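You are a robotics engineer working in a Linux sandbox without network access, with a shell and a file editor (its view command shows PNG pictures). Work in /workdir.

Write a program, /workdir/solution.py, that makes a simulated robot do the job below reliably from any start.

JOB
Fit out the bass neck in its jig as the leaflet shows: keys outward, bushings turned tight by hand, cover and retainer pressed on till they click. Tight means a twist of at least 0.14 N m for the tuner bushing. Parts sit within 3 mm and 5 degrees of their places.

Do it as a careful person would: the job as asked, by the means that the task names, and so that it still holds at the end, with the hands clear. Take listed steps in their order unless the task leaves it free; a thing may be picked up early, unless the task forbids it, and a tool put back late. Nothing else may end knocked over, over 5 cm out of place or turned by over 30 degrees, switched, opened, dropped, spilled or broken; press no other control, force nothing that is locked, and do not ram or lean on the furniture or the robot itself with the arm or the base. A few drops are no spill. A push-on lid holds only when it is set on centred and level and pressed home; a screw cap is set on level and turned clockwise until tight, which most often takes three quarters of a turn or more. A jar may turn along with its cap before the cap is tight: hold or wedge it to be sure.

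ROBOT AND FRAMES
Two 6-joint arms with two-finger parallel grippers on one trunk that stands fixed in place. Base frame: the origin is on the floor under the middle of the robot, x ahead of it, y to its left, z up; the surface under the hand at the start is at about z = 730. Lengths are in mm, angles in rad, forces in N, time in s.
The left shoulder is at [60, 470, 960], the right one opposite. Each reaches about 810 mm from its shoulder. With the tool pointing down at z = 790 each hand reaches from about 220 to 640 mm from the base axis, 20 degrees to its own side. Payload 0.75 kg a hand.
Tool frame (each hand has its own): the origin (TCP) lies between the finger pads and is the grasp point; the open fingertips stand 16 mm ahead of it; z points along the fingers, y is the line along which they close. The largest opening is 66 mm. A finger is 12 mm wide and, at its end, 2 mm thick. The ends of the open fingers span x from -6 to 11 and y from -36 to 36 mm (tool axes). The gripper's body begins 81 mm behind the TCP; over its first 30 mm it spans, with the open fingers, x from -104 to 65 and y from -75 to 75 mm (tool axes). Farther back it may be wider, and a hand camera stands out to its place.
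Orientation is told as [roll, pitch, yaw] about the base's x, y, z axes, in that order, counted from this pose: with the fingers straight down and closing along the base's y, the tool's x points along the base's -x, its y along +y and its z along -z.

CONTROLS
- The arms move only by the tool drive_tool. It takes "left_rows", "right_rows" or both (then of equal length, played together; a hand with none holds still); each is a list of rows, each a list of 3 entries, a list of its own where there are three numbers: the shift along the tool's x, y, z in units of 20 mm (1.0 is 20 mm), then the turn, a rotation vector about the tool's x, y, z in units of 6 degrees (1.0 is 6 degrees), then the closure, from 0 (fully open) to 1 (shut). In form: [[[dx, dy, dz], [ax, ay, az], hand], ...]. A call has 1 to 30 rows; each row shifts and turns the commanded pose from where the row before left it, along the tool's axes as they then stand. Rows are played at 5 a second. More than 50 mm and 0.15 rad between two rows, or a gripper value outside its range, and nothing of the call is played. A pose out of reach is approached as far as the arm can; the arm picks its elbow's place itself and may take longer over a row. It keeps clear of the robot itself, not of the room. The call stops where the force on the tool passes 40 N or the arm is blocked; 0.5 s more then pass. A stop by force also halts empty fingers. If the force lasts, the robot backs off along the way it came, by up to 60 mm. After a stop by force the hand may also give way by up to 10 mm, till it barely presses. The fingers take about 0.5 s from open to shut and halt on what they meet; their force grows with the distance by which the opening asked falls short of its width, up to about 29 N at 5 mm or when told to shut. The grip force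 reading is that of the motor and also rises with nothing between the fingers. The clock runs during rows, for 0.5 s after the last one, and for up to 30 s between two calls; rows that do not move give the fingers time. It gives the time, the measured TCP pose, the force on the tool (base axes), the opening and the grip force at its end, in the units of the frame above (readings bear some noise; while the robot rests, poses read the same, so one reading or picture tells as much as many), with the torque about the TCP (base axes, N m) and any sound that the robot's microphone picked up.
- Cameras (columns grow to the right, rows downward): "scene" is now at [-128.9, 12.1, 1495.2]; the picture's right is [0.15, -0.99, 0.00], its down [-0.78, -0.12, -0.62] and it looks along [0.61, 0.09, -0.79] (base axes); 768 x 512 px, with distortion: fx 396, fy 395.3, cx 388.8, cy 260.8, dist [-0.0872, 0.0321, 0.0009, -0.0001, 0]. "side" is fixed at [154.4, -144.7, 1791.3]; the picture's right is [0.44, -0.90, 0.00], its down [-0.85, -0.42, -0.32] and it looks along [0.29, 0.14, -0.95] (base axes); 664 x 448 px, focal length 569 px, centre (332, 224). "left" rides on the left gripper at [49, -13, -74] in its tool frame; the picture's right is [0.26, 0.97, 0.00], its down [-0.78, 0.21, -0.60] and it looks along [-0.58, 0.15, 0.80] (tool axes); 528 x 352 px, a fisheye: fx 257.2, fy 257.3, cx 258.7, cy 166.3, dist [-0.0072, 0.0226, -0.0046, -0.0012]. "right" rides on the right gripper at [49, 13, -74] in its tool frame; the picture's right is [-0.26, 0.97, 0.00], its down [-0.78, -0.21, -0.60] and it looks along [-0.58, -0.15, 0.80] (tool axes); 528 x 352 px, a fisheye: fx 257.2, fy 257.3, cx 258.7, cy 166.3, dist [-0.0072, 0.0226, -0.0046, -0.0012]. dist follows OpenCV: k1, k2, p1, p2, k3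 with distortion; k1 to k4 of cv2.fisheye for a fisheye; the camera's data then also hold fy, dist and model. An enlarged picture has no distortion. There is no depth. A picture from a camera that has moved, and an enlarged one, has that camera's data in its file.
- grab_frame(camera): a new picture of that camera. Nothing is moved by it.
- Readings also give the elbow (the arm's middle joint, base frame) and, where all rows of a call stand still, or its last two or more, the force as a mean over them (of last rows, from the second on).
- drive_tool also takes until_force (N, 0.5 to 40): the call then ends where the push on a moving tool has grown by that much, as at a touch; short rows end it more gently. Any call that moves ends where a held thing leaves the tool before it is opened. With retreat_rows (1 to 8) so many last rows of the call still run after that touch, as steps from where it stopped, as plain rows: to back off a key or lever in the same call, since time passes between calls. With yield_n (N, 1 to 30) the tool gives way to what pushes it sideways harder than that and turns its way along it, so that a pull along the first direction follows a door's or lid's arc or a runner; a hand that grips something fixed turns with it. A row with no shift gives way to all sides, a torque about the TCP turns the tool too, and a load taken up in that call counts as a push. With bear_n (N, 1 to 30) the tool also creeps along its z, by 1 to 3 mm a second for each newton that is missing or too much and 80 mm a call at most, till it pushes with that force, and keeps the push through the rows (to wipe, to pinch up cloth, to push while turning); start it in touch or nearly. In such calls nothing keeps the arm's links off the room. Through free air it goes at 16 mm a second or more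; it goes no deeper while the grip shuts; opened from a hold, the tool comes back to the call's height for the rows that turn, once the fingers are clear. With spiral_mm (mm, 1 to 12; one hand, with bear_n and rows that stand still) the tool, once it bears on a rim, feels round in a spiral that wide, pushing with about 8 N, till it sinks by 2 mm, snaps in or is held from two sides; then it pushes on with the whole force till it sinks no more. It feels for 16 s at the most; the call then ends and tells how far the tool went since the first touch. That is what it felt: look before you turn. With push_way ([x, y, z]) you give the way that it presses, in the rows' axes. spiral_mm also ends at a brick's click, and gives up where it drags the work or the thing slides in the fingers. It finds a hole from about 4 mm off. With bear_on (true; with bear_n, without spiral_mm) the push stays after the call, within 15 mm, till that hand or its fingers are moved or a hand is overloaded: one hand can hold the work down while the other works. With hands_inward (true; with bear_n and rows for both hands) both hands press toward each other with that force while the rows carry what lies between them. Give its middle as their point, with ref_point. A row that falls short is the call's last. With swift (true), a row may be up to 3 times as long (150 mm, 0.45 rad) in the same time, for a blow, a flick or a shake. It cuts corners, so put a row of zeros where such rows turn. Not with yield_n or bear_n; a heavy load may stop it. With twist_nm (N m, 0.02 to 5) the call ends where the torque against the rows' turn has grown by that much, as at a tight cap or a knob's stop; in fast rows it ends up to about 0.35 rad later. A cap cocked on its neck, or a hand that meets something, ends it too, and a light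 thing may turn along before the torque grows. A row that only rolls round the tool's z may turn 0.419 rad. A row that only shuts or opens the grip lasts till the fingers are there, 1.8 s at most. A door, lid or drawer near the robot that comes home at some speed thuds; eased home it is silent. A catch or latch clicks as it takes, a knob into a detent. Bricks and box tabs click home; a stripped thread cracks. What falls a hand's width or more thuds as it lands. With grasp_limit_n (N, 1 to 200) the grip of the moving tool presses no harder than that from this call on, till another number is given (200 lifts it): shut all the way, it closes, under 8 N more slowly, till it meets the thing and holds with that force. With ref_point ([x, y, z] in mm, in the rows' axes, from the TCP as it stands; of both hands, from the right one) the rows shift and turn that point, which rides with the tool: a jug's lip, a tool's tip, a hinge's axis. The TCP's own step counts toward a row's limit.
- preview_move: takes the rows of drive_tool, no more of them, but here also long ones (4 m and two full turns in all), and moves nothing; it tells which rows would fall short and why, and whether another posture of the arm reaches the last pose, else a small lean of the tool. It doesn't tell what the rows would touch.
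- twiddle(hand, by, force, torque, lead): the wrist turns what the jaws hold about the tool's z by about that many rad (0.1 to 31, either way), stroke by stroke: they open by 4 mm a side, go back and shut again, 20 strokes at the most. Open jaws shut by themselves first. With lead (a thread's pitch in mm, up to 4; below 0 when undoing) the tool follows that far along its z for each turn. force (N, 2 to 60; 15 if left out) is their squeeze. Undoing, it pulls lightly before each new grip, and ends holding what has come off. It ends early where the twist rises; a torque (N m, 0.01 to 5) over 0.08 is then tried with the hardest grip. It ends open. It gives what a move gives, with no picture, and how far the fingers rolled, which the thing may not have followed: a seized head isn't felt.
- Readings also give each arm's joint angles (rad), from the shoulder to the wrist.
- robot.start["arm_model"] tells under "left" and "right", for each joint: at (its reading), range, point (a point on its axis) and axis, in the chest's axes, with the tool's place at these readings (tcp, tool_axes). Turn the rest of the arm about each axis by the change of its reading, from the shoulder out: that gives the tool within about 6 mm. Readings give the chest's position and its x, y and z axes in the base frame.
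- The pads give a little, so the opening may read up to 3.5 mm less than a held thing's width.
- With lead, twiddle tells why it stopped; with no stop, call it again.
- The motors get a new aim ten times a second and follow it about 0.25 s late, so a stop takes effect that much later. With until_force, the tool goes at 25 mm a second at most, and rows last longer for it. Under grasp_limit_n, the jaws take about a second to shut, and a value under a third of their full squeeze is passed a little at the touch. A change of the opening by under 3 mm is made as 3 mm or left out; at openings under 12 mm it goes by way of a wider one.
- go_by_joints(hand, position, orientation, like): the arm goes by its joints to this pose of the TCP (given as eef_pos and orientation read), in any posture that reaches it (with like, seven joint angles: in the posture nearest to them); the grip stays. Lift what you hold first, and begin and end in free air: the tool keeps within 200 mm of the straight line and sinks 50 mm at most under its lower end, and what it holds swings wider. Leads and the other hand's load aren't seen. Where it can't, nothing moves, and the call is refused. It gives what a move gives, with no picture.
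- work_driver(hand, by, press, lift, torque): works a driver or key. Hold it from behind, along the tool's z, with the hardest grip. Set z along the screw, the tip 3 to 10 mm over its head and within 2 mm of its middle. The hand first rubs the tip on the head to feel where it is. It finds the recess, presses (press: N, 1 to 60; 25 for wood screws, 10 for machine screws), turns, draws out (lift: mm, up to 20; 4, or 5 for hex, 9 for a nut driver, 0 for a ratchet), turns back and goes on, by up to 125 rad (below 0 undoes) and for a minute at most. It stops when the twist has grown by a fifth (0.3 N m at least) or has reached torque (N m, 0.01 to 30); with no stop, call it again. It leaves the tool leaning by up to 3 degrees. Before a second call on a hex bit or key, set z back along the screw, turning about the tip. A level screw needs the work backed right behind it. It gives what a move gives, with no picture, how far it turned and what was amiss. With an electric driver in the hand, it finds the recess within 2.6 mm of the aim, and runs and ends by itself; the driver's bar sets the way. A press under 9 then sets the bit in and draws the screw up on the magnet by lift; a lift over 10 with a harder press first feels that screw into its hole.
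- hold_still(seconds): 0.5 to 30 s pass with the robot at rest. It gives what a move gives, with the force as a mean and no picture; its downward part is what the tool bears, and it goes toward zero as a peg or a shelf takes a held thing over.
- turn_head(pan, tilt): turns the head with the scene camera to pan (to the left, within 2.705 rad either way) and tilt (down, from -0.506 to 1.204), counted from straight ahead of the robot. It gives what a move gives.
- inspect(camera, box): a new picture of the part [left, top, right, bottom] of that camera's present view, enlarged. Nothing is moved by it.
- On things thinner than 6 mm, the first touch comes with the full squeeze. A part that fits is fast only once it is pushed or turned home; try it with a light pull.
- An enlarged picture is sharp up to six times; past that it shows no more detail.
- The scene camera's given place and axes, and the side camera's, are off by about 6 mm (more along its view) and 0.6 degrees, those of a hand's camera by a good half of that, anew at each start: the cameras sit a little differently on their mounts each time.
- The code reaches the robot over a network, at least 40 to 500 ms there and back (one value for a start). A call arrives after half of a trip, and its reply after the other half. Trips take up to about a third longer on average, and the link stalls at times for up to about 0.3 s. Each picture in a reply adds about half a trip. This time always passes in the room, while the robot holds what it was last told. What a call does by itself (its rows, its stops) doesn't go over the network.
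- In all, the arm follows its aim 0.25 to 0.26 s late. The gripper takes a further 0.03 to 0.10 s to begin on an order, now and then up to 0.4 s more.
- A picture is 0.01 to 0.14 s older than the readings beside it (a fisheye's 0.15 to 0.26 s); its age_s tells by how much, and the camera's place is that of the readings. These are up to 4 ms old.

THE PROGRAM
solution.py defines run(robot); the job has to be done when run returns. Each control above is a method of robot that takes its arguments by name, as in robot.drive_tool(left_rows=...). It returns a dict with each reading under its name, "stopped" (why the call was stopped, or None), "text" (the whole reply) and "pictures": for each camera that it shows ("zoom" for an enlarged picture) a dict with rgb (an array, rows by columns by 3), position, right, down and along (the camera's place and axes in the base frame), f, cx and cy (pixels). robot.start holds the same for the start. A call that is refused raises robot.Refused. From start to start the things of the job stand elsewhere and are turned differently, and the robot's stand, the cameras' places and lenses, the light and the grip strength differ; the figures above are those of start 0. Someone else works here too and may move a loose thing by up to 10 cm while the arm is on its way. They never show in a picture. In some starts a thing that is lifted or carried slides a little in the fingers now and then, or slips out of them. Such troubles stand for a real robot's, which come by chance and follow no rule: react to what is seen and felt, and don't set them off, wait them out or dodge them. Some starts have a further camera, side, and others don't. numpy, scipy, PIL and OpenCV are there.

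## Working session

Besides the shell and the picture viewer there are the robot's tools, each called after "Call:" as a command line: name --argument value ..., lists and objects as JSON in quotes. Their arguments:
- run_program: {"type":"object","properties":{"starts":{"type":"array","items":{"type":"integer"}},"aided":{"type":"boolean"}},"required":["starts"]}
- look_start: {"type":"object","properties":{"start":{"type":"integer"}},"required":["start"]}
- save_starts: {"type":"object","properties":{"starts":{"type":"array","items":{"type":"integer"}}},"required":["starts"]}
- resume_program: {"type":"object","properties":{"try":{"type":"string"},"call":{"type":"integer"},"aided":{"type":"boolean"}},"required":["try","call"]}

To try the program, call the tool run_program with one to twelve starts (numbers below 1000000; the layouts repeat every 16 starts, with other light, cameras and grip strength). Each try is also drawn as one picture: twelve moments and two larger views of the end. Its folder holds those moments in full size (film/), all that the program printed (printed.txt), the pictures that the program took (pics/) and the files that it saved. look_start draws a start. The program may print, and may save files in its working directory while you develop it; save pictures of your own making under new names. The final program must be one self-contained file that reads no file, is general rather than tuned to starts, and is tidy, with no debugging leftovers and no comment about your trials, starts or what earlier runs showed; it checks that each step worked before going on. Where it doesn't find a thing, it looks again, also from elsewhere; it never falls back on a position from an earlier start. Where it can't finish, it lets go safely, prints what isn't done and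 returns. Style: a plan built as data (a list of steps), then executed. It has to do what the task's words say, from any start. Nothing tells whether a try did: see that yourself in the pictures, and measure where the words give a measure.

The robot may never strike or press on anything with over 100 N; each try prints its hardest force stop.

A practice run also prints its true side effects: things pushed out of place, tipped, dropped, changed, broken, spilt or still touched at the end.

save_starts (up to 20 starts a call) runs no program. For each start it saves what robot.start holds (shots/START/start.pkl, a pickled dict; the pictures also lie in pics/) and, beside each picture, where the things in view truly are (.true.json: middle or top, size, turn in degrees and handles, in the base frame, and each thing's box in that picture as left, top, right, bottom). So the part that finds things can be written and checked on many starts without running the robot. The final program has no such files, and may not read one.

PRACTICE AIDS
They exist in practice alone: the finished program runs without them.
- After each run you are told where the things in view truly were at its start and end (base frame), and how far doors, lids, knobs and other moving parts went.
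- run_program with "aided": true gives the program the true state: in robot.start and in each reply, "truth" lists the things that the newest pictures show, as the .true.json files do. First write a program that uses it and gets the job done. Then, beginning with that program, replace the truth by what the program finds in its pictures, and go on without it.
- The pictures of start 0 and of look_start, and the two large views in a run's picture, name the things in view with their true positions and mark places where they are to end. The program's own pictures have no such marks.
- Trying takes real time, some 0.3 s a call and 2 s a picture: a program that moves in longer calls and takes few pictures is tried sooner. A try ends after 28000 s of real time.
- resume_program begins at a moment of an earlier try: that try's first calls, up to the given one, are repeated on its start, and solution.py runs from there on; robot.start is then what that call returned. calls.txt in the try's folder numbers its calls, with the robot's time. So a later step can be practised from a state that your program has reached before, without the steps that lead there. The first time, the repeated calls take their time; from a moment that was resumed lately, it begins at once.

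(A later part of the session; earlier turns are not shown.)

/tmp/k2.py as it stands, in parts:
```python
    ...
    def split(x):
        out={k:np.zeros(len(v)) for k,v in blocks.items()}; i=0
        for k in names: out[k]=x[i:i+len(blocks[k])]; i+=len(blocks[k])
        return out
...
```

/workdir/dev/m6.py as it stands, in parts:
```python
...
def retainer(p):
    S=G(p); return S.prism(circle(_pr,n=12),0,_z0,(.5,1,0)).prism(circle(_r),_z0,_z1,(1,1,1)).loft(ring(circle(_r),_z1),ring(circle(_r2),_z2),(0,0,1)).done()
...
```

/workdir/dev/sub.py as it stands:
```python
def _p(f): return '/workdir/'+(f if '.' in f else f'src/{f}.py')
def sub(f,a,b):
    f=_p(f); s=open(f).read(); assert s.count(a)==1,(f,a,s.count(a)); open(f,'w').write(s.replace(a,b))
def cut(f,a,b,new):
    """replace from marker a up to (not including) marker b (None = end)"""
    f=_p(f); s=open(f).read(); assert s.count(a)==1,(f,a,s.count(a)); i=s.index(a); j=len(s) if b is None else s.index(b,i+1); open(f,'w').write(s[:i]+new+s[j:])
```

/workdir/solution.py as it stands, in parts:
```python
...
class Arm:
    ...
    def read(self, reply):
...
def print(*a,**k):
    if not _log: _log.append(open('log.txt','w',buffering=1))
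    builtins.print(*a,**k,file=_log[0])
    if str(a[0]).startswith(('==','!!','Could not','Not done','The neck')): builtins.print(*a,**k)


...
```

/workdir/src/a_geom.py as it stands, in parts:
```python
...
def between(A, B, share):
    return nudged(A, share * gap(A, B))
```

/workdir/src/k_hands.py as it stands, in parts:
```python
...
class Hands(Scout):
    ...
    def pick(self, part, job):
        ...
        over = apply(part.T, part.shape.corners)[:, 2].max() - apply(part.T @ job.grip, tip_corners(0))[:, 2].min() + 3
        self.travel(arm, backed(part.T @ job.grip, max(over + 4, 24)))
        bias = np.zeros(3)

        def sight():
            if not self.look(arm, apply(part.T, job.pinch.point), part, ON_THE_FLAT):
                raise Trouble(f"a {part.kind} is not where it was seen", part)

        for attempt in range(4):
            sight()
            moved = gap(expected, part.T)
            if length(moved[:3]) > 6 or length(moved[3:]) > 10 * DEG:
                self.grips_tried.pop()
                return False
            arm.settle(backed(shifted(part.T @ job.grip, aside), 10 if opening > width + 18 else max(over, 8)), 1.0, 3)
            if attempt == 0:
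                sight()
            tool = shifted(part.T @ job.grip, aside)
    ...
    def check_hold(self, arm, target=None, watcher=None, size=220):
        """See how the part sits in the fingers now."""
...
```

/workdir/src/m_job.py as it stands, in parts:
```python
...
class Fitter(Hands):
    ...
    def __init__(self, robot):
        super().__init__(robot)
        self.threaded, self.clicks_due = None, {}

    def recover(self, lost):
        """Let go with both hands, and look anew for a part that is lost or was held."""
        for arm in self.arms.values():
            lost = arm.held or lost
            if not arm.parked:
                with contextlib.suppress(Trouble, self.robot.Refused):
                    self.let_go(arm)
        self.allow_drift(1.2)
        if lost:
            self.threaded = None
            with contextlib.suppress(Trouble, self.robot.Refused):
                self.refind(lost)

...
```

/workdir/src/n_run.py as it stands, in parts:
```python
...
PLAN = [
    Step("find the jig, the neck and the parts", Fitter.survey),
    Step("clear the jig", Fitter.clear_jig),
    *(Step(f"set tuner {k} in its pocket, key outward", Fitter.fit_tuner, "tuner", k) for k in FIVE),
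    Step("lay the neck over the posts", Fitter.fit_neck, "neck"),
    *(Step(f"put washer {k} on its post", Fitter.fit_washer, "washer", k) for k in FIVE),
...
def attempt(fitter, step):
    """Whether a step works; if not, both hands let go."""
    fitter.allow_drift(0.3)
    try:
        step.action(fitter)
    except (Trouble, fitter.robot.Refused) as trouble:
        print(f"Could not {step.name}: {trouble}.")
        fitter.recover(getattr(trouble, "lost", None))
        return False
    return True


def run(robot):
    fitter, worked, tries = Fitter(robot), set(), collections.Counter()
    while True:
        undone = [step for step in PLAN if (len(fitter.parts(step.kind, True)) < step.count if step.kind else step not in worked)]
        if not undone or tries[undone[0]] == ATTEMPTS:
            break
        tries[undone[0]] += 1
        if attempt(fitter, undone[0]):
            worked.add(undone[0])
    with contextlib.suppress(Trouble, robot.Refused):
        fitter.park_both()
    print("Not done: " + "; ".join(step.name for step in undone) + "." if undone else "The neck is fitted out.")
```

```bash
cd /workdir; for s in 455 456 471 472 488 504; do echo "--- $s"; grep -E "\] examine|plan |Could|cycle|shove" runs/063_start$s/log.txt | sed "s/'up', //; s/array//g; s/\[(//; s/, /,/g; s/  */ /g" | cut -c1-165 | tail -n +3; done
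```

```text
--- 455
[68] examine bushing [ 43. -399. -0.] -> 'bushing',([ 43.2,-399.1, 0. ]),([-0.01, 0. , 1. ]),-2)] ['bushing:0.82/527'] calls 2 cpu 0.5
[70] examine bushing [ 77. -499. -10.] -> 'bushing',([ 77.5,-498.2, -9.8]),([-0., 0., 1.]),42)] ['bushing:0.77/531'] calls 2 cpu 0.6
[74] examine bushing [ 181. -537. 0.] -> 'bushing',([ 179.1,-546.7, -4.1]),([0. ,0.94,0.35]),134)] ['bushing:0.59/325'] calls 4 cpu 4.5
[74] t=121.1 plan bushing right final=False from [ 179. -547. -4.] to [ 75. -140. 11.] tilt -20 -30 st [470,480] w=21.5 d=3.5 poor=True cpu 1.3
[92] examine bushing [ 65. -140. 0.] -> 'bushing',([ 73.6,-139.3, 9.9]),([0.01,1. ,0.02]),-90)] ['bushing:0.61/163'] calls 4 cpu 4.7
[92] t=162.8 plan bushing right final=False from [ 74. -139. 10.] to [ 146. -100. 12.] tilt -34 55 st [466,521] w=21.5 d=3.5 poor=True cpu 0.8
[109] examine bushing [ 147. -100. 12.] -> 'bushing',([146.7,-99.6, 11.9]),([0.01,0. ,1. ]),30)] ['bushing:0.73/452'] calls 2 cpu 0.7
[109] t=202.3 plan bushing right final=True from [ 147. -100. 12.] to [ 123. -290. 34.] tilt 25 25 st [550,448] w=18.9 d=2.0 poor=False cpu 0.1
== cycle 0 ok in 49 calls,0 troubles
[126] examine bushing [ 224. -353. 0.] -> 'bushing',([ 225.7,-343.7, 5.7]),([ 0.45,-0.78, 0.43]),135)] ['bushing:0.77/221'] calls 4 cpu 4.7
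[126] t=236.2 plan bushing right final=True from [ 226. -344. 6.] to [ 123. -290. 34.] tilt 29 -35 st [528,434] w=18.9 d=2.0 poor=False cpu 0.2
== cycle 1 ok in 8 calls,0 troubles
[141] examine bushing [ 237. -337. 0.] -> 'bushing',([ 242.4,-333.1, 10.2]),([-0., 1., 0.]),-17)] ['bushing:0.63/446'] calls 4 cpu 4.7
[141] t=265.5 plan bushing right final=False from [ 242. -333. 10.] to [ 66. -140. 0.] tilt 50 -40 st [528,459] w=21.5 d=3.5 poor=True cpu 0.5
[156] examine bushing [ 67. -141. 0.] -> 'bushing',([ 66.3,-141.4, 0. ]),([-0., 0., 1.]),30)] ['bushing:0.76/504'] calls 2 cpu 0.6
[156] t=299.5 plan bushing right final=True from [ 66. -141. 0.] to [ 123. -290. 34.] tilt 15 15 st [500,460] w=18.9 d=2.0 poor=False cpu 0.0
== cycle 2 ok in 24 calls,0 troubles
--- 456
[68] examine bushing [ 198. -380. -0.] -> 'bushing',([ 197.7,-380.2, 0.4]),([ 0.01,-0.01, 1. ]),36)] ['bushing:0.69/525'] calls 2 cpu 0.5
[70] examine bushing [ 169. -460. -0.] -> 'bushing',([ 169.5,-459.7, 0.2]),([0.01,0.01,1. ]),-4)] ['bushing:0.66/516'] calls 2 cpu 0.5
[72] examine bushing [ 68. -521. 0.] -> 'bushing',([ 73.9,-524.3, 7.5]),([-0.,-0.,-1.]),114)] ['bushing:0.63/303'] calls 2 cpu 0.5
[72] t=111.8 plan bushing right final=False from [ 74. -524. 8.] to [ 144. -108. 23.] tilt -40 50 st [462,567] w=18.9 d=2.0 poor=False cpu 1.1
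[92] examine bushing [ 147. -100. 12.] -> 'bushing',([ 139.6,-107.1, 22. ]),([ 0. , 1. ,-0.01]),167)] ['bushing:0.64/244'] calls 6 cpu 4.3
[92] t=155.4 plan bushing left final=False from [ 140. -107. 22.] to [ 66. -140. 0.] tilt 51 -40 st [517,467] w=21.5 d=3.5 poor=True cpu 0.7
[107] examine bushing [ 67. -139. 0.] -> 'bushing',([ 67.9,-139.2, 0. ]),([-0., 0., 1.]),31)] ['bushing:0.79/464'] calls 2 cpu 0.6
[107] t=194.1 plan bushing right final=True from [ 68. -139. 0.] to [ 123. -290. 34.] tilt 30 30 st [542,469] w=18.9 d=2.0 poor=False cpu 0.1
== cycle 0 ok in 49 calls,0 troubles
[126] examine bushing [ 236. -349. -0.] -> 'bushing',([ 239.1,-340.5, 6. ]),([ 0.43,-0.79, 0.44]),136)] ['bushing:0.72/249'] calls 4 cpu 4.8
[126] t=237.8 plan bushing right final=True from [ 239. -340. 6.] to [ 123. -290. 34.] tilt -34 30 st [522,469] w=18.9 d=2.0 poor=False cpu 0.1
== cycle 1 ok in 9 calls,0 troubles
[143] examine bushing [ 227. -303. 0.] -> 'bushing',([ 233.2,-299.4, 10. ]),([0.,1.,0.]),-101)] ['bushing:0.53/171'] calls 4 cpu 4.5
[143] t=284.3 plan bushing right final=True from [ 233. -299. 10.] to [ 123. -290. 34.] tilt 40 -50 st [543,446] w=21.5 d=3.5 poor=True cpu 0.9
== cycle 2 ok in 10 calls,0 troubles
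--- 471
[68] examine bushing [ 77. -499. -10.] -> 'bushing',([ 77.4,-498.2, -9.8]),([0.,0.,1.]),42)] ['bushing:0.80/543'] calls 2 cpu 0.6
[70] examine bushing [ 240. -392. -0.] -> 'bushing',([ 239.9,-392.1, 0.6]),([ 0.02,-0.01, 1. ]),30)] ['bushing:0.71/539'] calls 2 cpu 0.6
[74] examine bushing [ 181. -537. 0.] -> 'bushing',([ 179. ,-546.8, -3.9]),([0. ,0.94,0.34]),134)] ['bushing:0.57/346'] calls 4 cpu 4.6
[74] t=151.3 plan bushing right final=False from [ 179. -547. -4.] to [ 75. -140. 11.] tilt -20 -30 st [471,480] w=21.5 d=3.5 poor=True cpu 1.3
[92] examine bushing [ 65. -140. 0.] -> 'bushing',([ 73.7,-134.6, 9.4]),([-0. , 1. , 0.01]),-90)] ['bushing:0.55/314'] calls 2 cpu 0.6
[92] t=199.1 plan bushing right final=False from [ 74. -135. 9.] to [ 146. -100. 12.] tilt -35 55 st [468,521] w=21.5 d=3.5 poor=True cpu 1.0
[109] examine bushing [ 145. -101. 12.] -> 'bushing',([ 144.1,-100.7, 12.1]),([0.01,0. ,1. ]),31)] ['bushing:0.72/458'] calls 2 cpu 0.6
[109] t=243.2 plan bushing right final=True from [ 144. -101. 12.] to [ 123. -290. 34.] tilt 26 25 st [546,448] w=18.9 d=2.0 poor=False cpu 0.1
== cycle 0 ok in 48 calls,0 troubles
[126] examine bushing [ 229. -340. 0.] -> 'bushing',([ 233.4,-334.4, 6. ]),([0. ,0.94,0.34]),-42)] ['bushing:0.70/316'] calls 4 cpu 4.6
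[126] t=285.3 plan bushing right final=False from [ 233. -334. 6.] to [ 66. -140. 0.] tilt 30 -40 st [495,459] w=21.5 d=3.5 poor=True cpu 1.1
[142] examine bushing [ 66. -139. 0.] -> 'bushing',([ 65.8,-139.3, 0. ]),([-0.,-0., 1.]),30)] ['bushing:0.77/531'] calls 2 cpu 0.6
[142] t=327.7 plan bushing right final=True from [ 66. -139. 0.] to [ 123. -290. 34.] tilt 15 15 st [501,459] w=18.9 d=2.0 poor=False cpu 0.0
== cycle 1 ok in 25 calls,0 troubles
[158] examine bushing [ 208. -150. 0.] -> 'bushing',([ 215.6,-149.6, 5.4]),([ 0.44,-0.77, 0.45]),61)] ['bushing:0.61/211'] calls 4 cpu 4.3
[158] t=366.9 plan bushing right final=True from [ 216. -150. 5.] to [ 123. -290. 34.] tilt 38 -25 st [546,452] w=18.9 d=2.0 poor=False cpu 0.1
== cycle 2 ok in 10 calls,0 troubles
--- 472
[100] examine bushing [ 59. -360. -0.] -> 'bushing',([ 59.5,-360.7, 0.2]),([-0. ,-0.01, 1. ]),43)] ['bushing:0.78/553'] calls 2 cpu 0.5
[102] examine bushing [ 133. -448. 0.] -> 'bushing',([ 132.8,-447.4, 0.5]),([0.01,0. ,1. ]),9)] ['bushing:0.77/532'] calls 2 cpu 0.5
[104] examine bushing [ 169. -460. -0.] -> 'bushing',([ 169.7,-459.7, 0.2]),([0.01,0.01,1. ]),-4)] ['bushing:0.73/540'] calls 2 cpu 0.5
[106] examine bushing [ 68. -521. 0.] -> 'bushing',([ 73.8,-524.3, 7.5]),([-0., 0.,-1.]),-15)] ['bushing:0.66/350'] calls 2 cpu 0.5
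[106] t=200.5 plan bushing right final=False from [ 74. -524. 8.] to [ 144. -108. 23.] tilt -40 50 st [460,567] w=18.9 d=2.0 poor=False cpu 1.0
[125] examine bushing [ 146. -100. 12.] -> 'bushing',([ 139.8,-108.7, 21.7]),([-0.01, 1. ,-0.01]),165)] ['bushing:0.57/276'] calls 6 cpu 4.7
[125] t=245.3 plan bushing left final=False from [ 140. -109. 22.] to [ 66. -140. 0.] tilt 51 -40 st [522,468] w=21.5 d=3.5 poor=True cpu 0.7
[140] examine bushing [ 64. -139. 0.] -> 'bushing',([ 63.1,-138.9, 0. ]),([-0.01,-0. , 1. ]),29)] ['bushing:0.73/493'] calls 2 cpu 0.7
[140] t=285.9 plan bushing right final=True from [ 63. -139. 0.] to [ 123. -290. 34.] tilt 30 30 st [542,469] w=18.9 d=2.0 poor=False cpu 0.1
== cycle 0 ok in 48 calls,0 troubles
[162] examine bushing [ 210. -144. 0.] -> 'bushing',([ 213.5,-140.5, 9.8]),([ 0., 1.,-0.]),-56)] ['bushing:0.56/448'] calls 7 cpu 4.7
[162] t=340.4 plan bushing left final=False from [ 214. -141. 10.] to [152. -54. 18.] tilt -30 -38 st [553,462] w=18.9 d=2.0 poor=False cpu 7.2
[177] examine bushing [146. -59. 12.] -> 'bushing',([152.9,-53.3, 17.5]),([-0. , 0.94, 0.33]),-48)] ['bushing:0.43/187'] calls 2 cpu 0.5
[177] t=379.5 plan bushing left final=False from [153. -53. 17.] to [ 66. -140. 0.] tilt -35 35 st [540,462] w=21.5 d=3.5 poor=True cpu 1.0
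[192] examine bushing [ 67. -139. 0.] -> 'bushing',([ 67.5,-138.7, 0.1]),([0.,0.,1.]),0)] ['bushing:0.76/484'] calls 2 cpu 0.6
[192] t=411.7 plan bushing right final=True from [ 67. -139. 0.] to [ 123. -290. 34.] tilt 25 25 st [545,472] w=18.9 d=2.0 poor=False cpu 0.1
== cycle 1 ok in 42 calls,0 troubles
[211] examine bushing [ 213. -313. -0.] -> 'bushing',([ 220.1,-313.2, 5.3]),([ 0.45,-0.77, 0.46]),61)] ['bushing:0.53/180'] calls 4 cpu 4.6
[211] t=458.3 plan bushing right final=True from [ 220. -313. 5.] to [ 123. -290. 34.] tilt 18 -45 st [551,451] w=18.9 d=2.0 poor=False cpu 0.3
== cycle 2 ok in 8 calls,0 troubles
--- 488
[68] examine bushing [ 198. -380. -0.] -> 'bushing',([ 197.7,-380.3, 0.4]),([ 0.01,-0.01, 1. ]),35)] ['bushing:0.71/527'] calls 2 cpu 0.5
[70] examine bushing [ 170. -460. -0.] -> 'bushing',([ 169.6,-459.7, 0.3]),([0.01,0.01,1. ]),-4)] ['bushing:0.71/536'] calls 2 cpu 0.5
[72] examine bushing [ 68. -521. 0.] -> 'bushing',([ 73.9,-524.3, 7.6]),([-0., 0.,-1.]),-76)] ['bushing:0.65/345'] calls 2 cpu 0.5
[72] t=142.6 plan bushing right final=False from [ 74. -524. 8.] to [ 144. -108. 23.] tilt -40 50 st [460,567] w=18.9 d=2.0 poor=False cpu 1.1
[91] examine bushing [148. -99. 12.] -> 'bushing',([ 140.3,-106.1, 21.8]),([-0. , 1. ,-0.01]),166)] ['bushing:0.58/246'] calls 6 cpu 4.7
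[91] t=190.2 plan bushing left final=False from [ 140. -106. 22.] to [ 66. -140. 0.] tilt 50 -40 st [518,467] w=21.5 d=3.5 poor=True cpu 0.7
[106] examine bushing [ 67. -139. 0.] -> 'bushing',([ 65.1,-138.3, 0.1]),([-0.01, 0. , 1. ]),29)] ['bushing:0.73/466'] calls 2 cpu 0.6
[106] t=234.2 plan bushing right final=True from [ 65. -138. 0.] to [ 123. -290. 34.] tilt 30 30 st [543,469] w=18.9 d=2.0 poor=False cpu 0.1
== cycle 0 ok in 48 calls,0 troubles
[127] examine bushing [ 54. -153. 0.] -> 'bushing',([ 55.4,-146.4, 5.9]),([0.01,0.94,0.34]),-15)] ['bushing:0.54/272'] calls 6 cpu 4.6
[127] t=290.0 plan bushing right final=True from [ 55. -146. 6.] to [ 123. -290. 34.] tilt 42 -35 st [514,467] w=18.9 d=2.0 poor=False cpu 1.0
Could not: the fingers do not get round the bushing
[153] t=354.4 plan bushing left final=False from [ 55. -147. 6.] to [ 74. -138. 11.] tilt -25 -30 st [497,461] w=21.5 d=3.5 poor=True cpu 2.6
[166] examine bushing [ 53. -155. 0.] -> 'bushing',([ 66.1,-143.5, 10.1]),([ 0.01, 1. ,-0.01]),62)] ['bushing:0.55/292'] calls 4 cpu 4.5
[166] shove True
[166] t=389.4 plan bushing left final=False from [ 66. -144. 10.] to [ 66. -131. 9.] tilt 14 15 st [514,509] w=21.5 d=3.5 poor=True cpu 4.3
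[182] examine bushing [ 66. -140. 0.] -> 'bushing',([ 66.9,-131. , 9. ]),([-0.01, 1. , 0.01]),0)] ['bushing:0.48/190'] calls 2 cpu 0.7
[182] t=430.0 plan bushing right final=True from [ 67. -131. 9.] to [ 123. -290. 34.] tilt 40 -50 st [524,446] w=21.5 d=3.5 poor=True cpu 1.0
== cycle 1 ok in 65 calls,1 troubles
[199] examine bushing [ 229. -319. -0.] -> 'bushing',([ 234.5,-312.9, 9.8]),([-0.01, 1. ,-0. ]),-45)] ['bushing:0.61/421'] calls 4 cpu 4.7
[199] t=473.2 plan bushing right final=True from [ 234. -313. 10.] to [ 123. -290. 34.] tilt -30 60 st [507,440] w=21.5 d=3.5 poor=True cpu 1.1
== cycle 2 ok in 9 calls,0 troubles
--- 504
[68] examine bushing [ 198. -380. -0.] -> 'bushing',([ 197.6,-380.3, 0.4]),([ 0.01,-0.01, 1. ]),35)] ['bushing:0.76/523'] calls 2 cpu 0.5
[70] examine bushing [ 170. -460. -0.] -> 'bushing',([ 169.5,-459.6, 0.2]),([0.01,0.01,1. ]),-4)] ['bushing:0.74/528'] calls 2 cpu 0.6
[72] examine bushing [ 68. -521. 0.] -> 'bushing',([ 73.9,-524.3, 7.6]),([ 0.,-0.,-1.]),-71)] ['bushing:0.70/309'] calls 2 cpu 0.5
[72] t=114.7 plan bushing right final=False from [ 74. -524. 8.] to [ 144. -108. 23.] tilt -40 50 st [460,567] w=18.9 d=2.0 poor=False cpu 1.1
[93] examine bushing [ 147. -101. 12.] -> 'bushing',([ 140.2,-108.5, 21.6]),([-0., 1.,-0.]),166)] ['bushing:0.59/270'] calls 6 cpu 4.4
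[93] t=159.8 plan bushing left final=False from [ 140. -109. 22.] to [ 66. -140. 0.] tilt 50 -40 st [519,467] w=21.5 d=3.5 poor=True cpu 0.7
[108] examine bushing [ 66. -139. -0.] -> 'bushing',([ 64.1,-138.5, -0. ]),([-0.01, 0. , 1. ]),29)] ['bushing:0.69/282'] calls 2 cpu 0.6
[108] t=198.6 plan bushing right final=True from [ 64. -139. -0.] to [ 123. -290. 34.] tilt 30 30 st [543,469] w=18.9 d=2.0 poor=False cpu 0.1
== cycle 0 ok in 50 calls,0 troubles
[127] examine bushing [ 214. -310. -0.] -> 'bushing',([ 221.2,-309.9, 5.7]),([-0.47,-0.77, 0.42]),121)] ['bushing:0.48/193'] calls 4 cpu 4.4
[127] t=242.7 plan bushing right final=True from [ 221. -310. 6.] to [ 123. -290. 34.] tilt 25 -40 st [540,459] w=18.9 d=2.0 poor=False cpu 0.3
== cycle 1 ok in 8 calls,0 troubles
[140] examine bushing [ 65. -166. 0.] -> 'bushing',([ 67.7,-155.4, 5.5]),([0. ,0.94,0.34]),13)] ['bushing:0.62/136'] calls 2 cpu 0.7
[140] t=273.9 plan bushing right final=False from [ 68. -155. 5.] to [ 66. -140. 0.] tilt 35 -35 st [537,521] w=21.5 d=3.5 poor=True cpu 1.5
[160] examine bushing [ 66. -142. -0.] -> 'bushing',([ 65.9,-141.9, -0. ]),([0. ,0.01,1. ]),0)] ['bushing:0.75/479'] calls 5 cpu 0.7
[160] t=317.5 plan bushing right final=True from [ 66. -142. -0.] to [ 123. -290. 34.] tilt 25 25 st [541,472] w=18.9 d=2.0 poor=False cpu 0.1
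== cycle 2 ok in 32 calls,0 troubles
```

```bash
cd /workdir; cat src/a_geom.py src/b_shape.py src/d_kin.py
```

```text
import collections
import contextlib
import functools
import itertools
import re

import cv2
import numpy as np
from scipy.spatial.transform import Rotation

# ------------------------------------------------------------------ geometry

DEG = np.pi / 180
X, Y, Z = np.eye(3)


def rot(vector):
    return cv2.Rodrigues(np.array(vector, float))[0]


def rotvec(R):
    return Rotation.from_matrix(R).as_rotvec()


def rx(a):
    c, s = np.cos(a), np.sin(a)
    return np.array([[1, 0, 0], [0, c, -s], [0, s, c]])


def ry(a):
    c, s = np.cos(a), np.sin(a)
    return np.array([[c, 0, s], [0, 1, 0], [-s, 0, c]])


def rz(a):
    c, s = np.cos(a), np.sin(a)
    return np.array([[c, -s, 0], [s, c, 0], [0, 0, 1]])


def pose(R=None, p=(0, 0, 0)):
    T = np.eye(4)
    if R is not None:
        T[:3, :3] = R
    T[:3, 3] = p
    return T


def at(x, y, z, yaw=0.0):
    return pose(rz(yaw), (x, y, z))


def inv(T):
    return pose(T[:3, :3].T, -T[:3, :3].T @ T[:3, 3])


def apply(T, points):
    return np.asarray(points, float) @ T[:3, :3].T + T[:3, 3]


def nudged(T, twist):
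    """T shifted by twist[:3] and turned about its own origin by twist[3:], in outer axes."""
    return pose(rot(twist[3:]) @ T[:3, :3], T[:3, 3] + twist[:3])


def shifted(T, shift):
    return pose(T[:3, :3], T[:3, 3] + shift)


def gap(A, B):
    """The twist for which nudged(A, twist) is B."""
    return np.r_[B[:3, 3] - A[:3, 3], rotvec(B[:3, :3] @ A[:3, :3].T)]


def unit(v):
    return v / (np.linalg.norm(v, axis=-1, keepdims=True) + 1e-12)


def length(v):
    return float(np.linalg.norm(v))


def wrap(a, period=2 * np.pi):
    return (a + period / 2) % period - period / 2


def yaw_of(T):
    return np.arctan2(T[1, 0] - T[0, 1], T[0, 0] + T[1, 1])


def angle_between(a, b):
    return float(np.arccos(np.clip(unit(a) @ unit(b), -1, 1)))


def skew(v):
    return np.array([[0, -v[2], v[1]], [v[2], 0, -v[0]], [-v[1], v[0], 0]])


def spread(xy, z, tilt, yaw):
    """Covariance of a pose from its standard deviations (mm, degrees)."""
    return np.diag(np.array([xy, xy, z, tilt * DEG, tilt * DEG, yaw * DEG]) ** 2)


def carry(source, target):
    """The matrix that tells a twist about the point source as one about the point target."""
    A = np.eye(6)
    A[:3, 3:] = -skew(np.asarray(target) - source)
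    return A


def about(point, T, deviations):
    """The covariance of a pose T whose deviations (mm, degrees) are told about another point."""
    A = carry(point, T[:3, 3])
    return A @ np.diag(np.array(deviations) * (1, 1, 1, DEG, DEG, DEG)) ** 2 @ A.T


def both(R):
    """The matrix that turns both halves of a twist."""
    return np.kron(np.eye(2), R)


def between(A, B, share):
    return nudged(A, share * gap(A, B))
# -------------------------------------------------------------------- shapes


def circle(radius, x=0.0, y=0.0, n=24):
    a = (np.arange(n) + 0.5) * 2 * np.pi / n
    return np.c_[x + radius * np.cos(a), y + radius * np.sin(a)]


def rounded(corners, radius):
    """An anticlockwise convex outline with its corners rounded off."""
    corners, out = np.asarray(corners, float), []
    for before, here, after in zip(np.roll(corners, 1, 0), corners, np.roll(corners, -1, 0)):
        u, v = unit(here - before), unit(after - here)
        turn = np.arctan2(u[0] * v[1] - u[1] * v[0], u @ v)
        centre = here + unit(v - u) * radius / np.cos(turn / 2)
        a = np.arctan2(-u[0], u[1]) + np.linspace(0, turn, 5)
        out.extend(centre + radius * np.c_[np.cos(a), np.sin(a)])
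    return np.array(out)


def rectangle(x0, x1, y0, y1, radius=0.0):
    corners = np.array([[x0, y0], [x1, y0], [x1, y1], [x0, y1]], float)
    return rounded(corners, radius) if radius else corners


def ring(outline, z):
    return np.c_[outline, np.broadcast_to(z, len(outline))]


class Shape:
    """A rigid thing as convex solids, with points along the edges that a camera can see."""

    def __init__(self, step):
        self.step = step
        self.solids = []
        self.rows = []

    def line(self, a, b, face, other_face, smooth=False, weight=1.0, bright=0):
        """An edge between two faces; seen from face, it is brighter on its left (1) or right (-1)."""
        a, b = np.asarray(a, float), np.asarray(b, float)
        size = length(b - a)
        n = max(1, int(round(size / self.step)))
        for k in range(n):
            self.rows.append(np.r_[a + (b - a) * (k + 0.5) / n, (b - a) / size, face, other_face,
                                   smooth, weight * size / n, bright])
        return self

    def mark(self, outline, z, weight=1.0, bright=0, face=Z):
        """The rim of a hole or an inlay in a level face."""
        points = ring(outline, z)
        for a, b in zip(points, np.roll(points, -1, 0)):
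            self.line(a, b, face, face, weight=weight, bright=bright * face[2])
        return self

    def loft(self, lower, upper, weights=(1.0, 1.0, 1.0), bright=0):
        """A solid between two rings; weights tell how well its foot, sides and top rim show."""
        after, above = np.roll(lower, -1, 0), np.roll(upper, -1, 0)
        sides = unit(np.cross(above - lower, upper - after))
        top = unit(np.cross(upper, above).sum(0))
        foot = -unit(np.cross(lower, after).sum(0))
        normals = np.vstack([sides, foot, top])
        corners = np.vstack([lower, upper])
        self.solids.append((normals, (corners @ normals.T).max(0), corners))
        for k, side in enumerate(sides):
            if weights[0]:
                self.line(lower[k], after[k], foot, side, weight=weights[0])
            if weights[1]:
                self.line(lower[k], upper[k], sides[k - 1], side, sides[k - 1] @ side > 0.8, weights[1])
            if weights[2]:
                self.line(upper[k], above[k], top, side, weight=weights[2], bright=bright)
        return self

    def prism(self, outline, z0, z1, weights=(1.0, 1.0, 1.0), bright=0):
        return self.loft(ring(outline, z0), ring(outline, z1), weights, bright)

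    def distance(self, points):
        """About how far each point is outside the shape."""
        return np.min([(points @ normals.T - offsets).max(1) for normals, offsets, _ in self.solids], 0)

    def clearance(self, points, cap):
        """The same, but no more than cap, which is quicker."""
        near = ((self.boxes[:, 0] < points.max(0) + cap) & (self.boxes[:, 1] > points.min(0) - cap)).all(1)
        least = np.full(len(points), float(cap))
        for k in np.flatnonzero(near):
            least = np.minimum(least, (self.solids[k][0] @ points.T - self.solids[k][1][:, None]).max(0))
        return least

    def inside(self, points, margin=0.0):
        return self.distance(points) < margin

    def done(self):
        """Pack the edge points, leaving out seams between solids that join flush."""
        rows = np.array(self.rows).reshape(-1, 15)
        P, A, B = rows[:, 0:3], rows[:, 6:9], rows[:, 9:12]
        seam = self.inside(P, -0.1)
        for one, two in ((A, B), (B, A)):
            beyond = P + 0.3 * unit(two - one * (one * two).sum(1, keepdims=True))
            flush = self.inside(beyond - 0.15 * one) & ~self.inside(beyond + 0.15 * one)
            seam |= flush & ((one * two).sum(1) < 0.8)
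        self.rows = rows[~seam]
        self.corners = np.vstack([solid[2] for solid in self.solids] + [P])
        self.boxes = np.array([(c.min(0), c.max(0)) for _, _, c in self.solids])
        self.middle = (self.corners.min(0) + self.corners.max(0)) / 2
        self.radius = np.linalg.norm(self.corners - self.middle, axis=1).max()
        self.balls = [(c.mean(0), np.linalg.norm(c - c.mean(0), axis=1).max()) for _, _, c in self.solids]
        return self

    def hides(self, points, eye, margin=-0.15):
        """Which points lie behind this shape as seen from eye (all in its own frame)."""
        hidden = np.zeros(len(points), bool)
        rays = eye - points
        squares = (rays * rays).sum(1)
        for (normals, offsets, _), (centre, radius) in zip(self.solids, self.balls):
            along = np.clip(((centre - points) * rays).sum(1) / squares, 0, 1)
            miss = points + along[:, None] * rays - centre
            near = np.flatnonzero(~hidden & ((miss * miss).sum(1) < (radius + margin + 1) ** 2))
            if len(near):
                room = offsets + margin - points[near] @ normals.T
                rate = rays[near] @ normals.T + 1e-9
                enter = np.where(rate < 0, room / rate, 0).max(1)
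                leave = np.where(rate > 0, room / rate, 1).min(1)
                hidden[near] = np.maximum(enter, 0) < np.minimum(leave, 1)
        return hidden

    def showing(self, eye):
        """The edge points that face eye and that the shape itself does not hide."""
        rows = self.rows
        rays = eye - rows[:, 0:3]
        one, two = (rays * rows[:, 6:9]).sum(1) > 0, (rays * rows[:, 9:12]).sum(1) > 0
        rows = rows[np.where(rows[:, 12] > 0, one != two, one | two)]
        return rows[~self.hides(rows[:, 0:3], eye)]


def joined(members):
    """Shapes at given poses as one."""
    whole = Shape(members[0][0].step)
    for shape, T in members:
        R, rows = T[:3, :3], shape.rows
        whole.solids += [(normals @ R.T, offsets + normals @ R.T @ T[:3, 3], apply(T, corners))
                         for normals, offsets, corners in shape.solids]
        whole.rows += list(np.c_[apply(T, rows[:, :3]), rows[:, 3:12] @ np.kron(np.eye(3), R.T), rows[:, 12:]])
    return whole.done()
# ---------------------------------------------------------------- kinematics

SIDE = {"left": -1, "right": 1}
DOWN = np.diag([-1.0, 1.0, -1.0])
UPPER_ARM, FOREARM, HAND = np.array([59.55, 0, 300.0]), 300.0, 199.7
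JOINT_LOW = np.array([-2.9, -1.65, 0.2, -2.9, 0.25, -2.85])
JOINT_HIGH = np.array([2.9, 1.208, 2.95, 2.9, 2.05, 2.85])
# Points of the hand from its wrist, how far each has to keep from the shoulder's column, and how far ahead of the stand.
HAND_POINTS = np.array([[0, 0, 0], [-11, 12, 112], [-11, -12, 112], [-7, 0, 153], [0, 0, HAND], [-79, 0, 67]])
COLUMN_RADII, STAND_FRONTS = np.array([[90, 151, 151, 155, 90, 92], [203, 239, 239, 228, 192, 202]])
STAND_TOP = 883.0


def shoulder(hand):
    return np.array([60.0, -470.0 * SIDE[hand], 960.0])


def chain(hand, q):
    """The tool's pose at these joint angles, with each joint's axis and a point on it."""
    s, base = SIDE[hand], shoulder(hand)
    R0 = rz(s * q[0])
    R1 = R0 @ ry(q[1])
    R2 = R1 @ ry(q[2])
    R3 = R2 @ rz(s * q[3])
    R5 = R3 @ ry(q[4]) @ rz(s * q[5])
    elbow = base + R1 @ UPPER_ARM
    wrist = elbow + R2[:, 2] * FOREARM
    axes = np.array([s * Z, R0[:, 1], R0[:, 1], s * R2[:, 2], R3[:, 1], s * R5[:, 2]])
    return pose(R5, wrist + R5[:, 2] * HAND), axes, np.array([base, base, elbow, wrist, wrist, wrist])


def joints_for(hand, T):
    """The joint angles for tool poses, elbow up, and how far each wrist is from the shoulder."""
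    s, R = SIDE[hand], T[..., :3, :3]
    w = T[..., :3, 3] - R[..., 2] * HAND - shoulder(hand)
    turn, out = np.arctan2(w[..., 1], w[..., 0]), np.hypot(w[..., 0], w[..., 1])
    stretch, upper, crook = np.hypot(out, w[..., 2]), length(UPPER_ARM), np.arctan2(UPPER_ARM[0], UPPER_ARM[2])
    bend = np.arccos(np.clip((stretch ** 2 - upper ** 2 - FOREARM ** 2) / (2 * upper * FOREARM), -1, 1))
    slope = np.arctan2(out, w[..., 2]) + np.arctan2(upper * np.sin(bend), FOREARM + upper * np.cos(bend))
    c, d, e, f = (v[..., None] for v in (np.cos(turn), np.sin(turn), np.cos(slope), np.sin(slope)))
    radial, second = c * R[..., 0, :] + d * R[..., 1, :], c * R[..., 1, :] - d * R[..., 0, :]
    first, third = e * radial - f * R[..., 2, :], f * radial + e * R[..., 2, :]
    return np.stack([s * turn, slope - bend - crook, bend + crook, s * np.arctan2(second[..., 2], first[..., 2]),
                     np.arccos(np.clip(third[..., 2], -1, 1)), s * np.arctan2(third[..., 1], -third[..., 0])], -1), stretch


def elbow_room(hand, q):
    """How far the hand keeps from its shoulder's column and from the robot's stand at these joint angles."""
    q = np.atleast_2d(q) * (SIDE[hand], 1, 1, SIDE[hand], 1, SIDE[hand])
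    upper = Rotation.from_euler("ZY", q[:, :2])
    fore = Rotation.from_euler("ZY", np.c_[q[:, 0], q[:, 1] + q[:, 2]])
    points = (HAND_POINTS @ (fore * Rotation.from_euler("ZYZ", q[:, 3:])).inv().as_matrix()
              + (upper.apply(UPPER_ARM) + fore.apply(FOREARM * Z))[:, None])
    column, points = np.linalg.norm(points[..., :2], axis=-1) - COLUMN_RADII, points + shoulder(hand)
    return np.minimum(column, np.maximum(points[..., 0] - STAND_FRONTS, points[..., 2] - STAND_TOP)).min(-1)


def jacobian(hand, q, point):
    _, axes, origins = chain(hand, q)
    return np.vstack([np.cross(axes, point - origins).T, axes.T])


def mount(hand):
    """The hand camera's nominal pose in the tool frame."""
    s = SIDE[hand]
    along = unit(np.array([-0.5767, -0.154 * s, 0.8023]))
    right = unit(np.cross(Z, along) * -1)
    return pose(np.c_[right, np.cross(along, right), along], (49, 13 * s, -74))


def tool_reading(reply, hand):
    roll, pitch, yaw = reply[hand + "_orientation"]
    return pose(rz(yaw) @ ry(pitch) @ rx(roll) @ DOWN, reply[hand + "_eef_pos"])


def tool_at(point, yaw=0.0, tilt=0.0):
    """The fingers point down, tipped by tilt toward the heading yaw."""
    return pose(rz(yaw) @ ry(-tilt) @ DOWN, point)
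```

```bash
cd /workdir; cat src/c_view.py; cat > dev/final <<'E'
#!/bin/bash
cd /workdir; python3 - <<'P'
import glob,ast
s='\n\n\n'.join(open(f).read().strip('\n') for f in sorted(glob.glob('src/[a-n]_*.py')))+'\n'
ast.parse(s); open('solution.py','w').write(s)
P
E
chmod +x dev/final; dev/final; python3 - <<'E'
import ast,collections,re
s=open('/workdir/solution.py').read(); t=ast.parse(s)
loads=collections.Counter(); 
for n in ast.walk(t):
    if isinstance(n,ast.Name) and isinstance(n.ctx,ast.Load): loads[n.id]+=1
    if isinstance(n,ast.Attribute) and isinstance(n.ctx,ast.Load): loads[n.attr]+=1
for n in ast.walk(t):
    if isinstance(n,(ast.FunctionDef,ast.ClassDef)) and not loads[n.name] and not n.name.startswith('__'): print('unused def',n.name)
    if isinstance(n,ast.Name) and isinstance(n.ctx,ast.Store) and not loads[n.id] and n.id!='_': print('unused name',n.id,n.lineno)
    if isinstance(n,ast.Attribute) and isinstance(n.ctx,ast.Store) and not loads[n.attr]: print('unused attr',n.attr,n.lineno)
    if isinstance(n,(ast.Import,ast.ImportFrom)):
        for a in n.names:
            if not loads[(a.asname or a.name)]: print('unused import',a.name)
    if isinstance(n,ast.FunctionDef):
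        used={m.id for m in ast.walk(n) if isinstance(m,ast.Name) and isinstance(m.ctx,ast.Load)}
        for a in n.args.args:
            if a.arg not in used and a.arg!='self': print('unused arg',n.name,a.arg)
        for m in ast.walk(n):
            if isinstance(m,ast.Name) and isinstance(m.ctx,ast.Store) and m.id not in used and m.id!='_': print('unused local',n.name,m.id)
print(len(s.split('\n')), max(map(len,s.split('\n'))), sum(len(l)>130 for l in s.split('\n')))
E
```

```text
# ------------------------------------------------------------------ pictures


class View:
    """A picture with its camera; T is the camera's pose (right, down, along)."""

    def __init__(self, picture):
        u, _, v = np.linalg.svd(np.array([picture["right"], picture["down"], picture["along"]]).T)
        self.T = pose(u @ v, picture["position"])
        self.f = np.array([picture["f"], picture.get("fy", picture["f"])])
        self.c = np.array([picture["cx"], picture["cy"]]) - 0.5
        self.model = picture.get("model")
        self.k = picture.get("dist")
        self.rgb = np.asarray(picture["rgb"])
        self.size = np.array(self.rgb.shape[1::-1])
        self.image = cv2.GaussianBlur(self.rgb.astype(np.float32), (0, 0), 0.7)
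        self.blind = np.zeros(self.rgb.shape[:2], np.uint8)
        self.gate = np.ones(self.rgb.shape[:2], np.float32)

    @property
    def eye(self):
        return self.T[:3, 3]

    def pixels(self, local):
        k = self.k
        if self.model == "fisheye":
            r = np.hypot(local[..., 0], local[..., 1]) + 1e-9
            t = np.minimum(np.arctan2(r, local[..., 2]), 1.5)
            s = t * t
            scale = t * (1 + s * (k[0] + s * (k[1] + s * (k[2] + s * k[3])))) / r
            return local[..., :2] * scale[..., None] * self.f + self.c
        u = local[..., :2] / np.maximum(local[..., 2:], 1e-3)
        if self.model == "radial":
            x, y = u[..., 0], u[..., 1]
            s = x * x + y * y
            scale = 1 + s * (k[0] + s * (k[1] + s * k[4]))
            u = np.stack([x * scale + 2 * k[2] * x * y + k[3] * (s + 2 * x * x),
                          y * scale + k[2] * (s + 2 * y * y) + 2 * k[3] * x * y], -1)
        return u * self.f + self.c

    def project(self, points):
        return self.pixels((np.asarray(points, float) - self.eye) @ self.T[:3, :3])

    def within(self, uv, border=3):
        """Which pixels lie in the picture and outside its blind parts."""
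        ok = ((uv > border) & (uv < self.size - 1 - border)).all(-1)
        whole = np.where(ok[..., None], uv + 0.5, 0).astype(int)
        return ok & (self.blind[whole[..., 1], whole[..., 0]] == 0)

    def sample(self, uv, image=None):
        uv = np.asarray(uv, np.float32)
        flat = uv.reshape(-1, uv.shape[-2] if uv.ndim > 2 else 1, 2)
        image = self.image if image is None else image
        parts = [cv2.remap(image, flat[k:k + 30000], None, cv2.INTER_LINEAR, borderMode=cv2.BORDER_REPLICATE)
                 for k in range(0, len(flat), 30000)]
        return np.concatenate(parts).reshape(uv.shape[:-1] + image.shape[2:])

    def blank(self, corners):
        """Make the picture blind where it shows the convex body with these corners."""
        local = apply(inv(self.T), corners)
        local[:, 2] = np.maximum(local[:, 2], 5)
        outline = cv2.convexHull(np.clip(self.pixels(local), -3000, 3000).astype(np.int32))
        cv2.fillConvexPoly(self.blind, outline, 1)
        cv2.polylines(self.blind, [outline], True, 1, 6)

    def edges(self, uv, normals, bright, reach, keep=4):
        """Offsets and strengths (0 to 1) of the best edges that cross each search line."""
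        steps = np.arange(-reach - 2, reach + 3.0)
        line = uv[:, None] + steps[:, None] * normals[:, None]
        aside = 1.2 * normals[:, None, ::-1] * (1, -1)
        one, two = self.sample(line + aside), self.sample(line - aside)
        colour = (one + two + self.sample(line)) / 3
        across = np.linalg.norm(colour[:, 2:] - colour[:, :-2], axis=2) / 2
        along = np.linalg.norm(one - two, axis=2)[:, 1:-1] / 2.4
        a, b, c = across[:, :-2], across[:, 1:-1], across[:, 2:]
        contrast = b / (2.0 + 0.04 * colour[:, 2:-2].mean(2))
        strength = contrast ** 2 / (1 + contrast ** 2) / (1 + (along[:, 1:-1] / (0.4 * b + 0.3)) ** 4)
        strength *= ((b >= a) & (b > c) & self.within(line[:, 2:-2], 1)) * self.sample(line[:, 2:-2], self.gate)
        strength *= (colour[:, 3:-1] - colour[:, 1:-3]).sum(2) * bright[:, None] >= 0
        offsets = steps[2:-2] + 0.5 * (a - c) / np.minimum(a - 2 * b + c, -1e-6)
        best = np.argsort(-strength, 1)[:, :keep]
        strength = np.take_along_axis(strength, best, 1)
        return np.where(strength > 0, np.take_along_axis(offsets, best, 1), 0), strength


class Trace:
    """The edge points of a shape at a pose that one view shows."""

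    def __init__(self, view, shape, T, others=(), most=500):
        rows = shape.showing(apply(inv(T), view.eye))
        rows = rows[view.within(view.project(apply(T, rows[:, :3])))]
        for other, place in others:
            back = inv(place)
            rows = rows[~other.hides(apply(back @ T, rows[:, :3]), apply(back, view.eye))]
        stride = len(rows) // most + 1
        rows = rows[::stride]
        self.view, self.points, self.bright = view, rows[:, :3], rows[:, 14]
        world = apply(T, self.points)
        self.uv = view.project(world)
        tangents = view.project(world + rows[:, 3:6] @ T[:3, :3].T * 0.1) - self.uv
        self.normals = unit(tangents)[:, ::-1] * (1, -1)
        self.span = np.linalg.norm(tangents, axis=1) * 10 * rows[:, 13] * stride
        slopes = np.stack([((view.project(world + 0.1 * e) - self.uv) * self.normals).sum(1) * 10
                           for e in np.eye(3)], 1)
        self.scale = np.linalg.norm(slopes, axis=1)
        self.jacobian = np.c_[slopes, np.cross(world - T[:3, 3], slopes)]
        self.offsets = self.strength = np.zeros((0, 1))

    def search(self, reach):
        if len(self.uv):
            self.offsets, self.strength = self.view.edges(self.uv, self.normals, self.bright, int(reach))
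        return self

    def moved(self, T):
        return ((self.view.project(apply(T, self.points)) - self.uv) * self.normals).sum(1)

    def pull(self, moved, blur):
        """For each point: how far its edge lies, and how sure that match is."""
        misses = self.offsets - moved[:, None]
        weights = self.strength * np.exp(-0.5 * (misses / blur[:, None]) ** 2)
        total = weights.sum(1)
        return (weights * misses).sum(1) / (total + 1e-9), total / (total + 0.15)

    def support(self):
        """Per point, how well an edge of the picture backs it up (0 to 1)."""
        self.search(3)
        slack = np.hypot(0.9, 0.25 * self.scale)
        return (self.strength * np.exp(-0.5 * (self.offsets / slack[:, None]) ** 2)).max(1)


class Fit:
    """A pose, what the edges alone tell about it, the share of them found and their length."""

    def __init__(self, T, information, score, span):
        self.T, self.information, self.score, self.span = T, information, score, span


def rate(traces):
    """The share of the traced edges that the pictures back up, and their length."""
    span = sum(trace.span.sum() for trace in traces)
    return (sum(trace.support() @ trace.span for trace in traces) / span if span else 0.0), span


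def refine(views, shape, T, prior, cov, others=(), blurs=(4.0, 2.0, 1.0), noise=0.12):
    """Draw a shape from the pose T onto the pictures' edges; prior and cov tell what is expected."""
    def traces():
        return [trace for trace in (Trace(view, shape, T, others) for view in views) if len(trace.uv)]

    firmness = np.linalg.inv(cov)
    for blur in blurs:
        searched = [trace.search(2.5 * blur + 2) for trace in traces()]
        for _ in range(4):
            information, drive = np.zeros((6, 6)), firmness @ gap(T, prior)
            for trace in searched:
                miss, sure = trace.pull(trace.moved(T), np.hypot(blur, 0.2 * trace.scale))
                weight = sure * trace.span / 12 / (0.15 * blur ** 2 + (noise * trace.scale) ** 2)
                information += trace.jacobian.T @ (trace.jacobian * weight[:, None])
                drive += trace.jacobian.T @ (weight * miss)
            T = nudged(T, 1.3 * np.linalg.solve(firmness + information, drive))
    return Fit(T, information, *rate(traces()))


def match(view, shape, prior, cov, others=(), tries=24):
    """The best fit near the expected pose, from as many first guesses as its doubt calls for."""
    trace = Trace(view, shape, prior, others)
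    if trace.span.sum() < 30:
        return Fit(prior, np.zeros((6, 6)), 0.0, 0.0)
    doubt = np.sqrt(np.average(((trace.jacobian @ cov) * trace.jacobian).sum(1), weights=trace.span))
    blurs = [b for b in (12.0, 8.0, 5.0, 3.0) if b < 1.5 * doubt][-4:] + [2.0, 1.0]
    guesses = np.random.default_rng(0).multivariate_normal(np.zeros(6), cov, int(np.clip(doubt - 2, 0, tries)))
    fits = [refine([view], shape, nudged(prior, guess), prior, 3 * cov, others, blurs)
            for guess in [np.zeros(6), *guesses]]
    firmness = np.linalg.inv(cov)
    return max(fits, key=lambda fit: fit.score * min(1.0, 1.3 * fit.span / trace.span.sum())
               - 0.002 * gap(prior, fit.T) @ firmness @ gap(prior, fit.T))
unused def between
unused def run
unused local seat attempt
2588 142 5
```

```bash
cd /workdir; python3 - <<'E'
exec(open('/workdir/dev/sub.py').read())
sub('a_geom','''import collections
import contextlib
''','''"""Fits out the bass neck in its jig: tuners, neck, washers, bushings, nut, cover and retainer.

Things are found by fitting models of their edges to the pictures. The same fits teach a Kalman filter
where the hands and their cameras truly are, which the readings tell only roughly. A planner chooses
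hands, grips and regrasps. The steps are listed in PLAN at the end; each is checked by sight, twist or
sound, and is tried again if it has not worked. Lengths are in millimetres; poses are 4 x 4 matrices.
"""
import collections
import contextlib
''')
cut('a_geom','\n\ndef between(',None,'')
sub('k_hands','''        for attempt in range(4):
            self.check_hold(arm, mouth)''','''        for _ in range(4):
            self.check_hold(arm, mouth)''')
sub('m_job','''        self.threaded, self.clicks_due = None, {}
''','''        self.threaded, self.clicks_due = None, {}
        self.faults = (Trouble, robot.Refused, ValueError, cv2.error)
''')
sub('m_job','''                with contextlib.suppress(Trouble, self.robot.Refused):
                    self.let_go''','''                with contextlib.suppress(*self.faults):
                    self.let_go''')
sub('m_job','''            with contextlib.suppress(Trouble, self.robot.Refused):
                self.refind''','''            with contextlib.suppress(*self.faults):
                self.refind''')
sub('n_run','except (Trouble, fitter.robot.Refused) as trouble:','except fitter.faults as trouble:')
sub('n_run','contextlib.suppress(Trouble, robot.Refused)','contextlib.suppress(*fitter.faults)')
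E
dev/final; awk 'length>128 {print FILENAME":"FNR": "$0}' src/*.py; grep -n "between(" src/*.py dev/harness.py | grep -v "angle_between\|room_between"; tail -c 200 src/a_geom.py | cat -A | tail -4
```

```text
src/h_cell.py:6: DETOURS = ((-50, 0), (70, 0), (100, 0), (100, 70), (140, 0), (140, 70), (140, 140), (200, 0), (200, 70), (200, 140), (280, 0), (280, 100))
src/i_plan.py:96:                   [Z, -Z, (0.83, 0.13, 0.54), (-0.83, 0.13, 0.54), (0.65, 0, 0.76), (-0.65, 0, 0.76), (0.99, 0.16, 0), (-0.99, 0.16, 0)],
src/i_plan.py:163:         places = [(x, y, z) for x, z in ((JIG_X, POCKET_Z), (66, 0), (0, 0)) for y in range(-300, 101, 40) if z == 0 or y > -140]
src/j_survey.py:162:         guesses += [(score, T @ END_FOR_END, rests) for score, T, rests in guesses[:6] if kind == "bushing" and abs(T[2, 2]) < 0.1]
src/j_survey.py:185:         kind = min(LOOSE, key=lambda kind: abs(np.log(area / LOOSE[kind])) - 0.5 * (black and kind == "cover") - (kind in wanted))
src/j_survey.py:308:         for height, doubts in ((0, (4, 4, 0.02, 0.003, 0.01, 1)), *((height, (5, 5, 8, 2, 8, 1)) for height in (20, 0, 40, 60))):
src/k_hands.py:159:             poses = [tool_at(point, arm.heading(point) + a * DEG, b * DEG) @ at(-TIP[0] - 4.6 * (b > 0), 0, -TIP[2]) for a, b in grid]
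src/k_hands.py:183:                 if self.clearance(np.vstack([ring(circle(7), 0.0) + start + share * stroke for share in (0, 0.5, 1)]), part, 2.0).min() > 0.7:
src/n_run.py:36:         undone = [step for step in PLAN if (len(fitter.parts(step.kind, True)) < step.count if step.kind else step not in worked)]
$
def both(R):$
    """The matrix that turns both halves of a twist."""$
    return np.kron(np.eye(2), R)$
```

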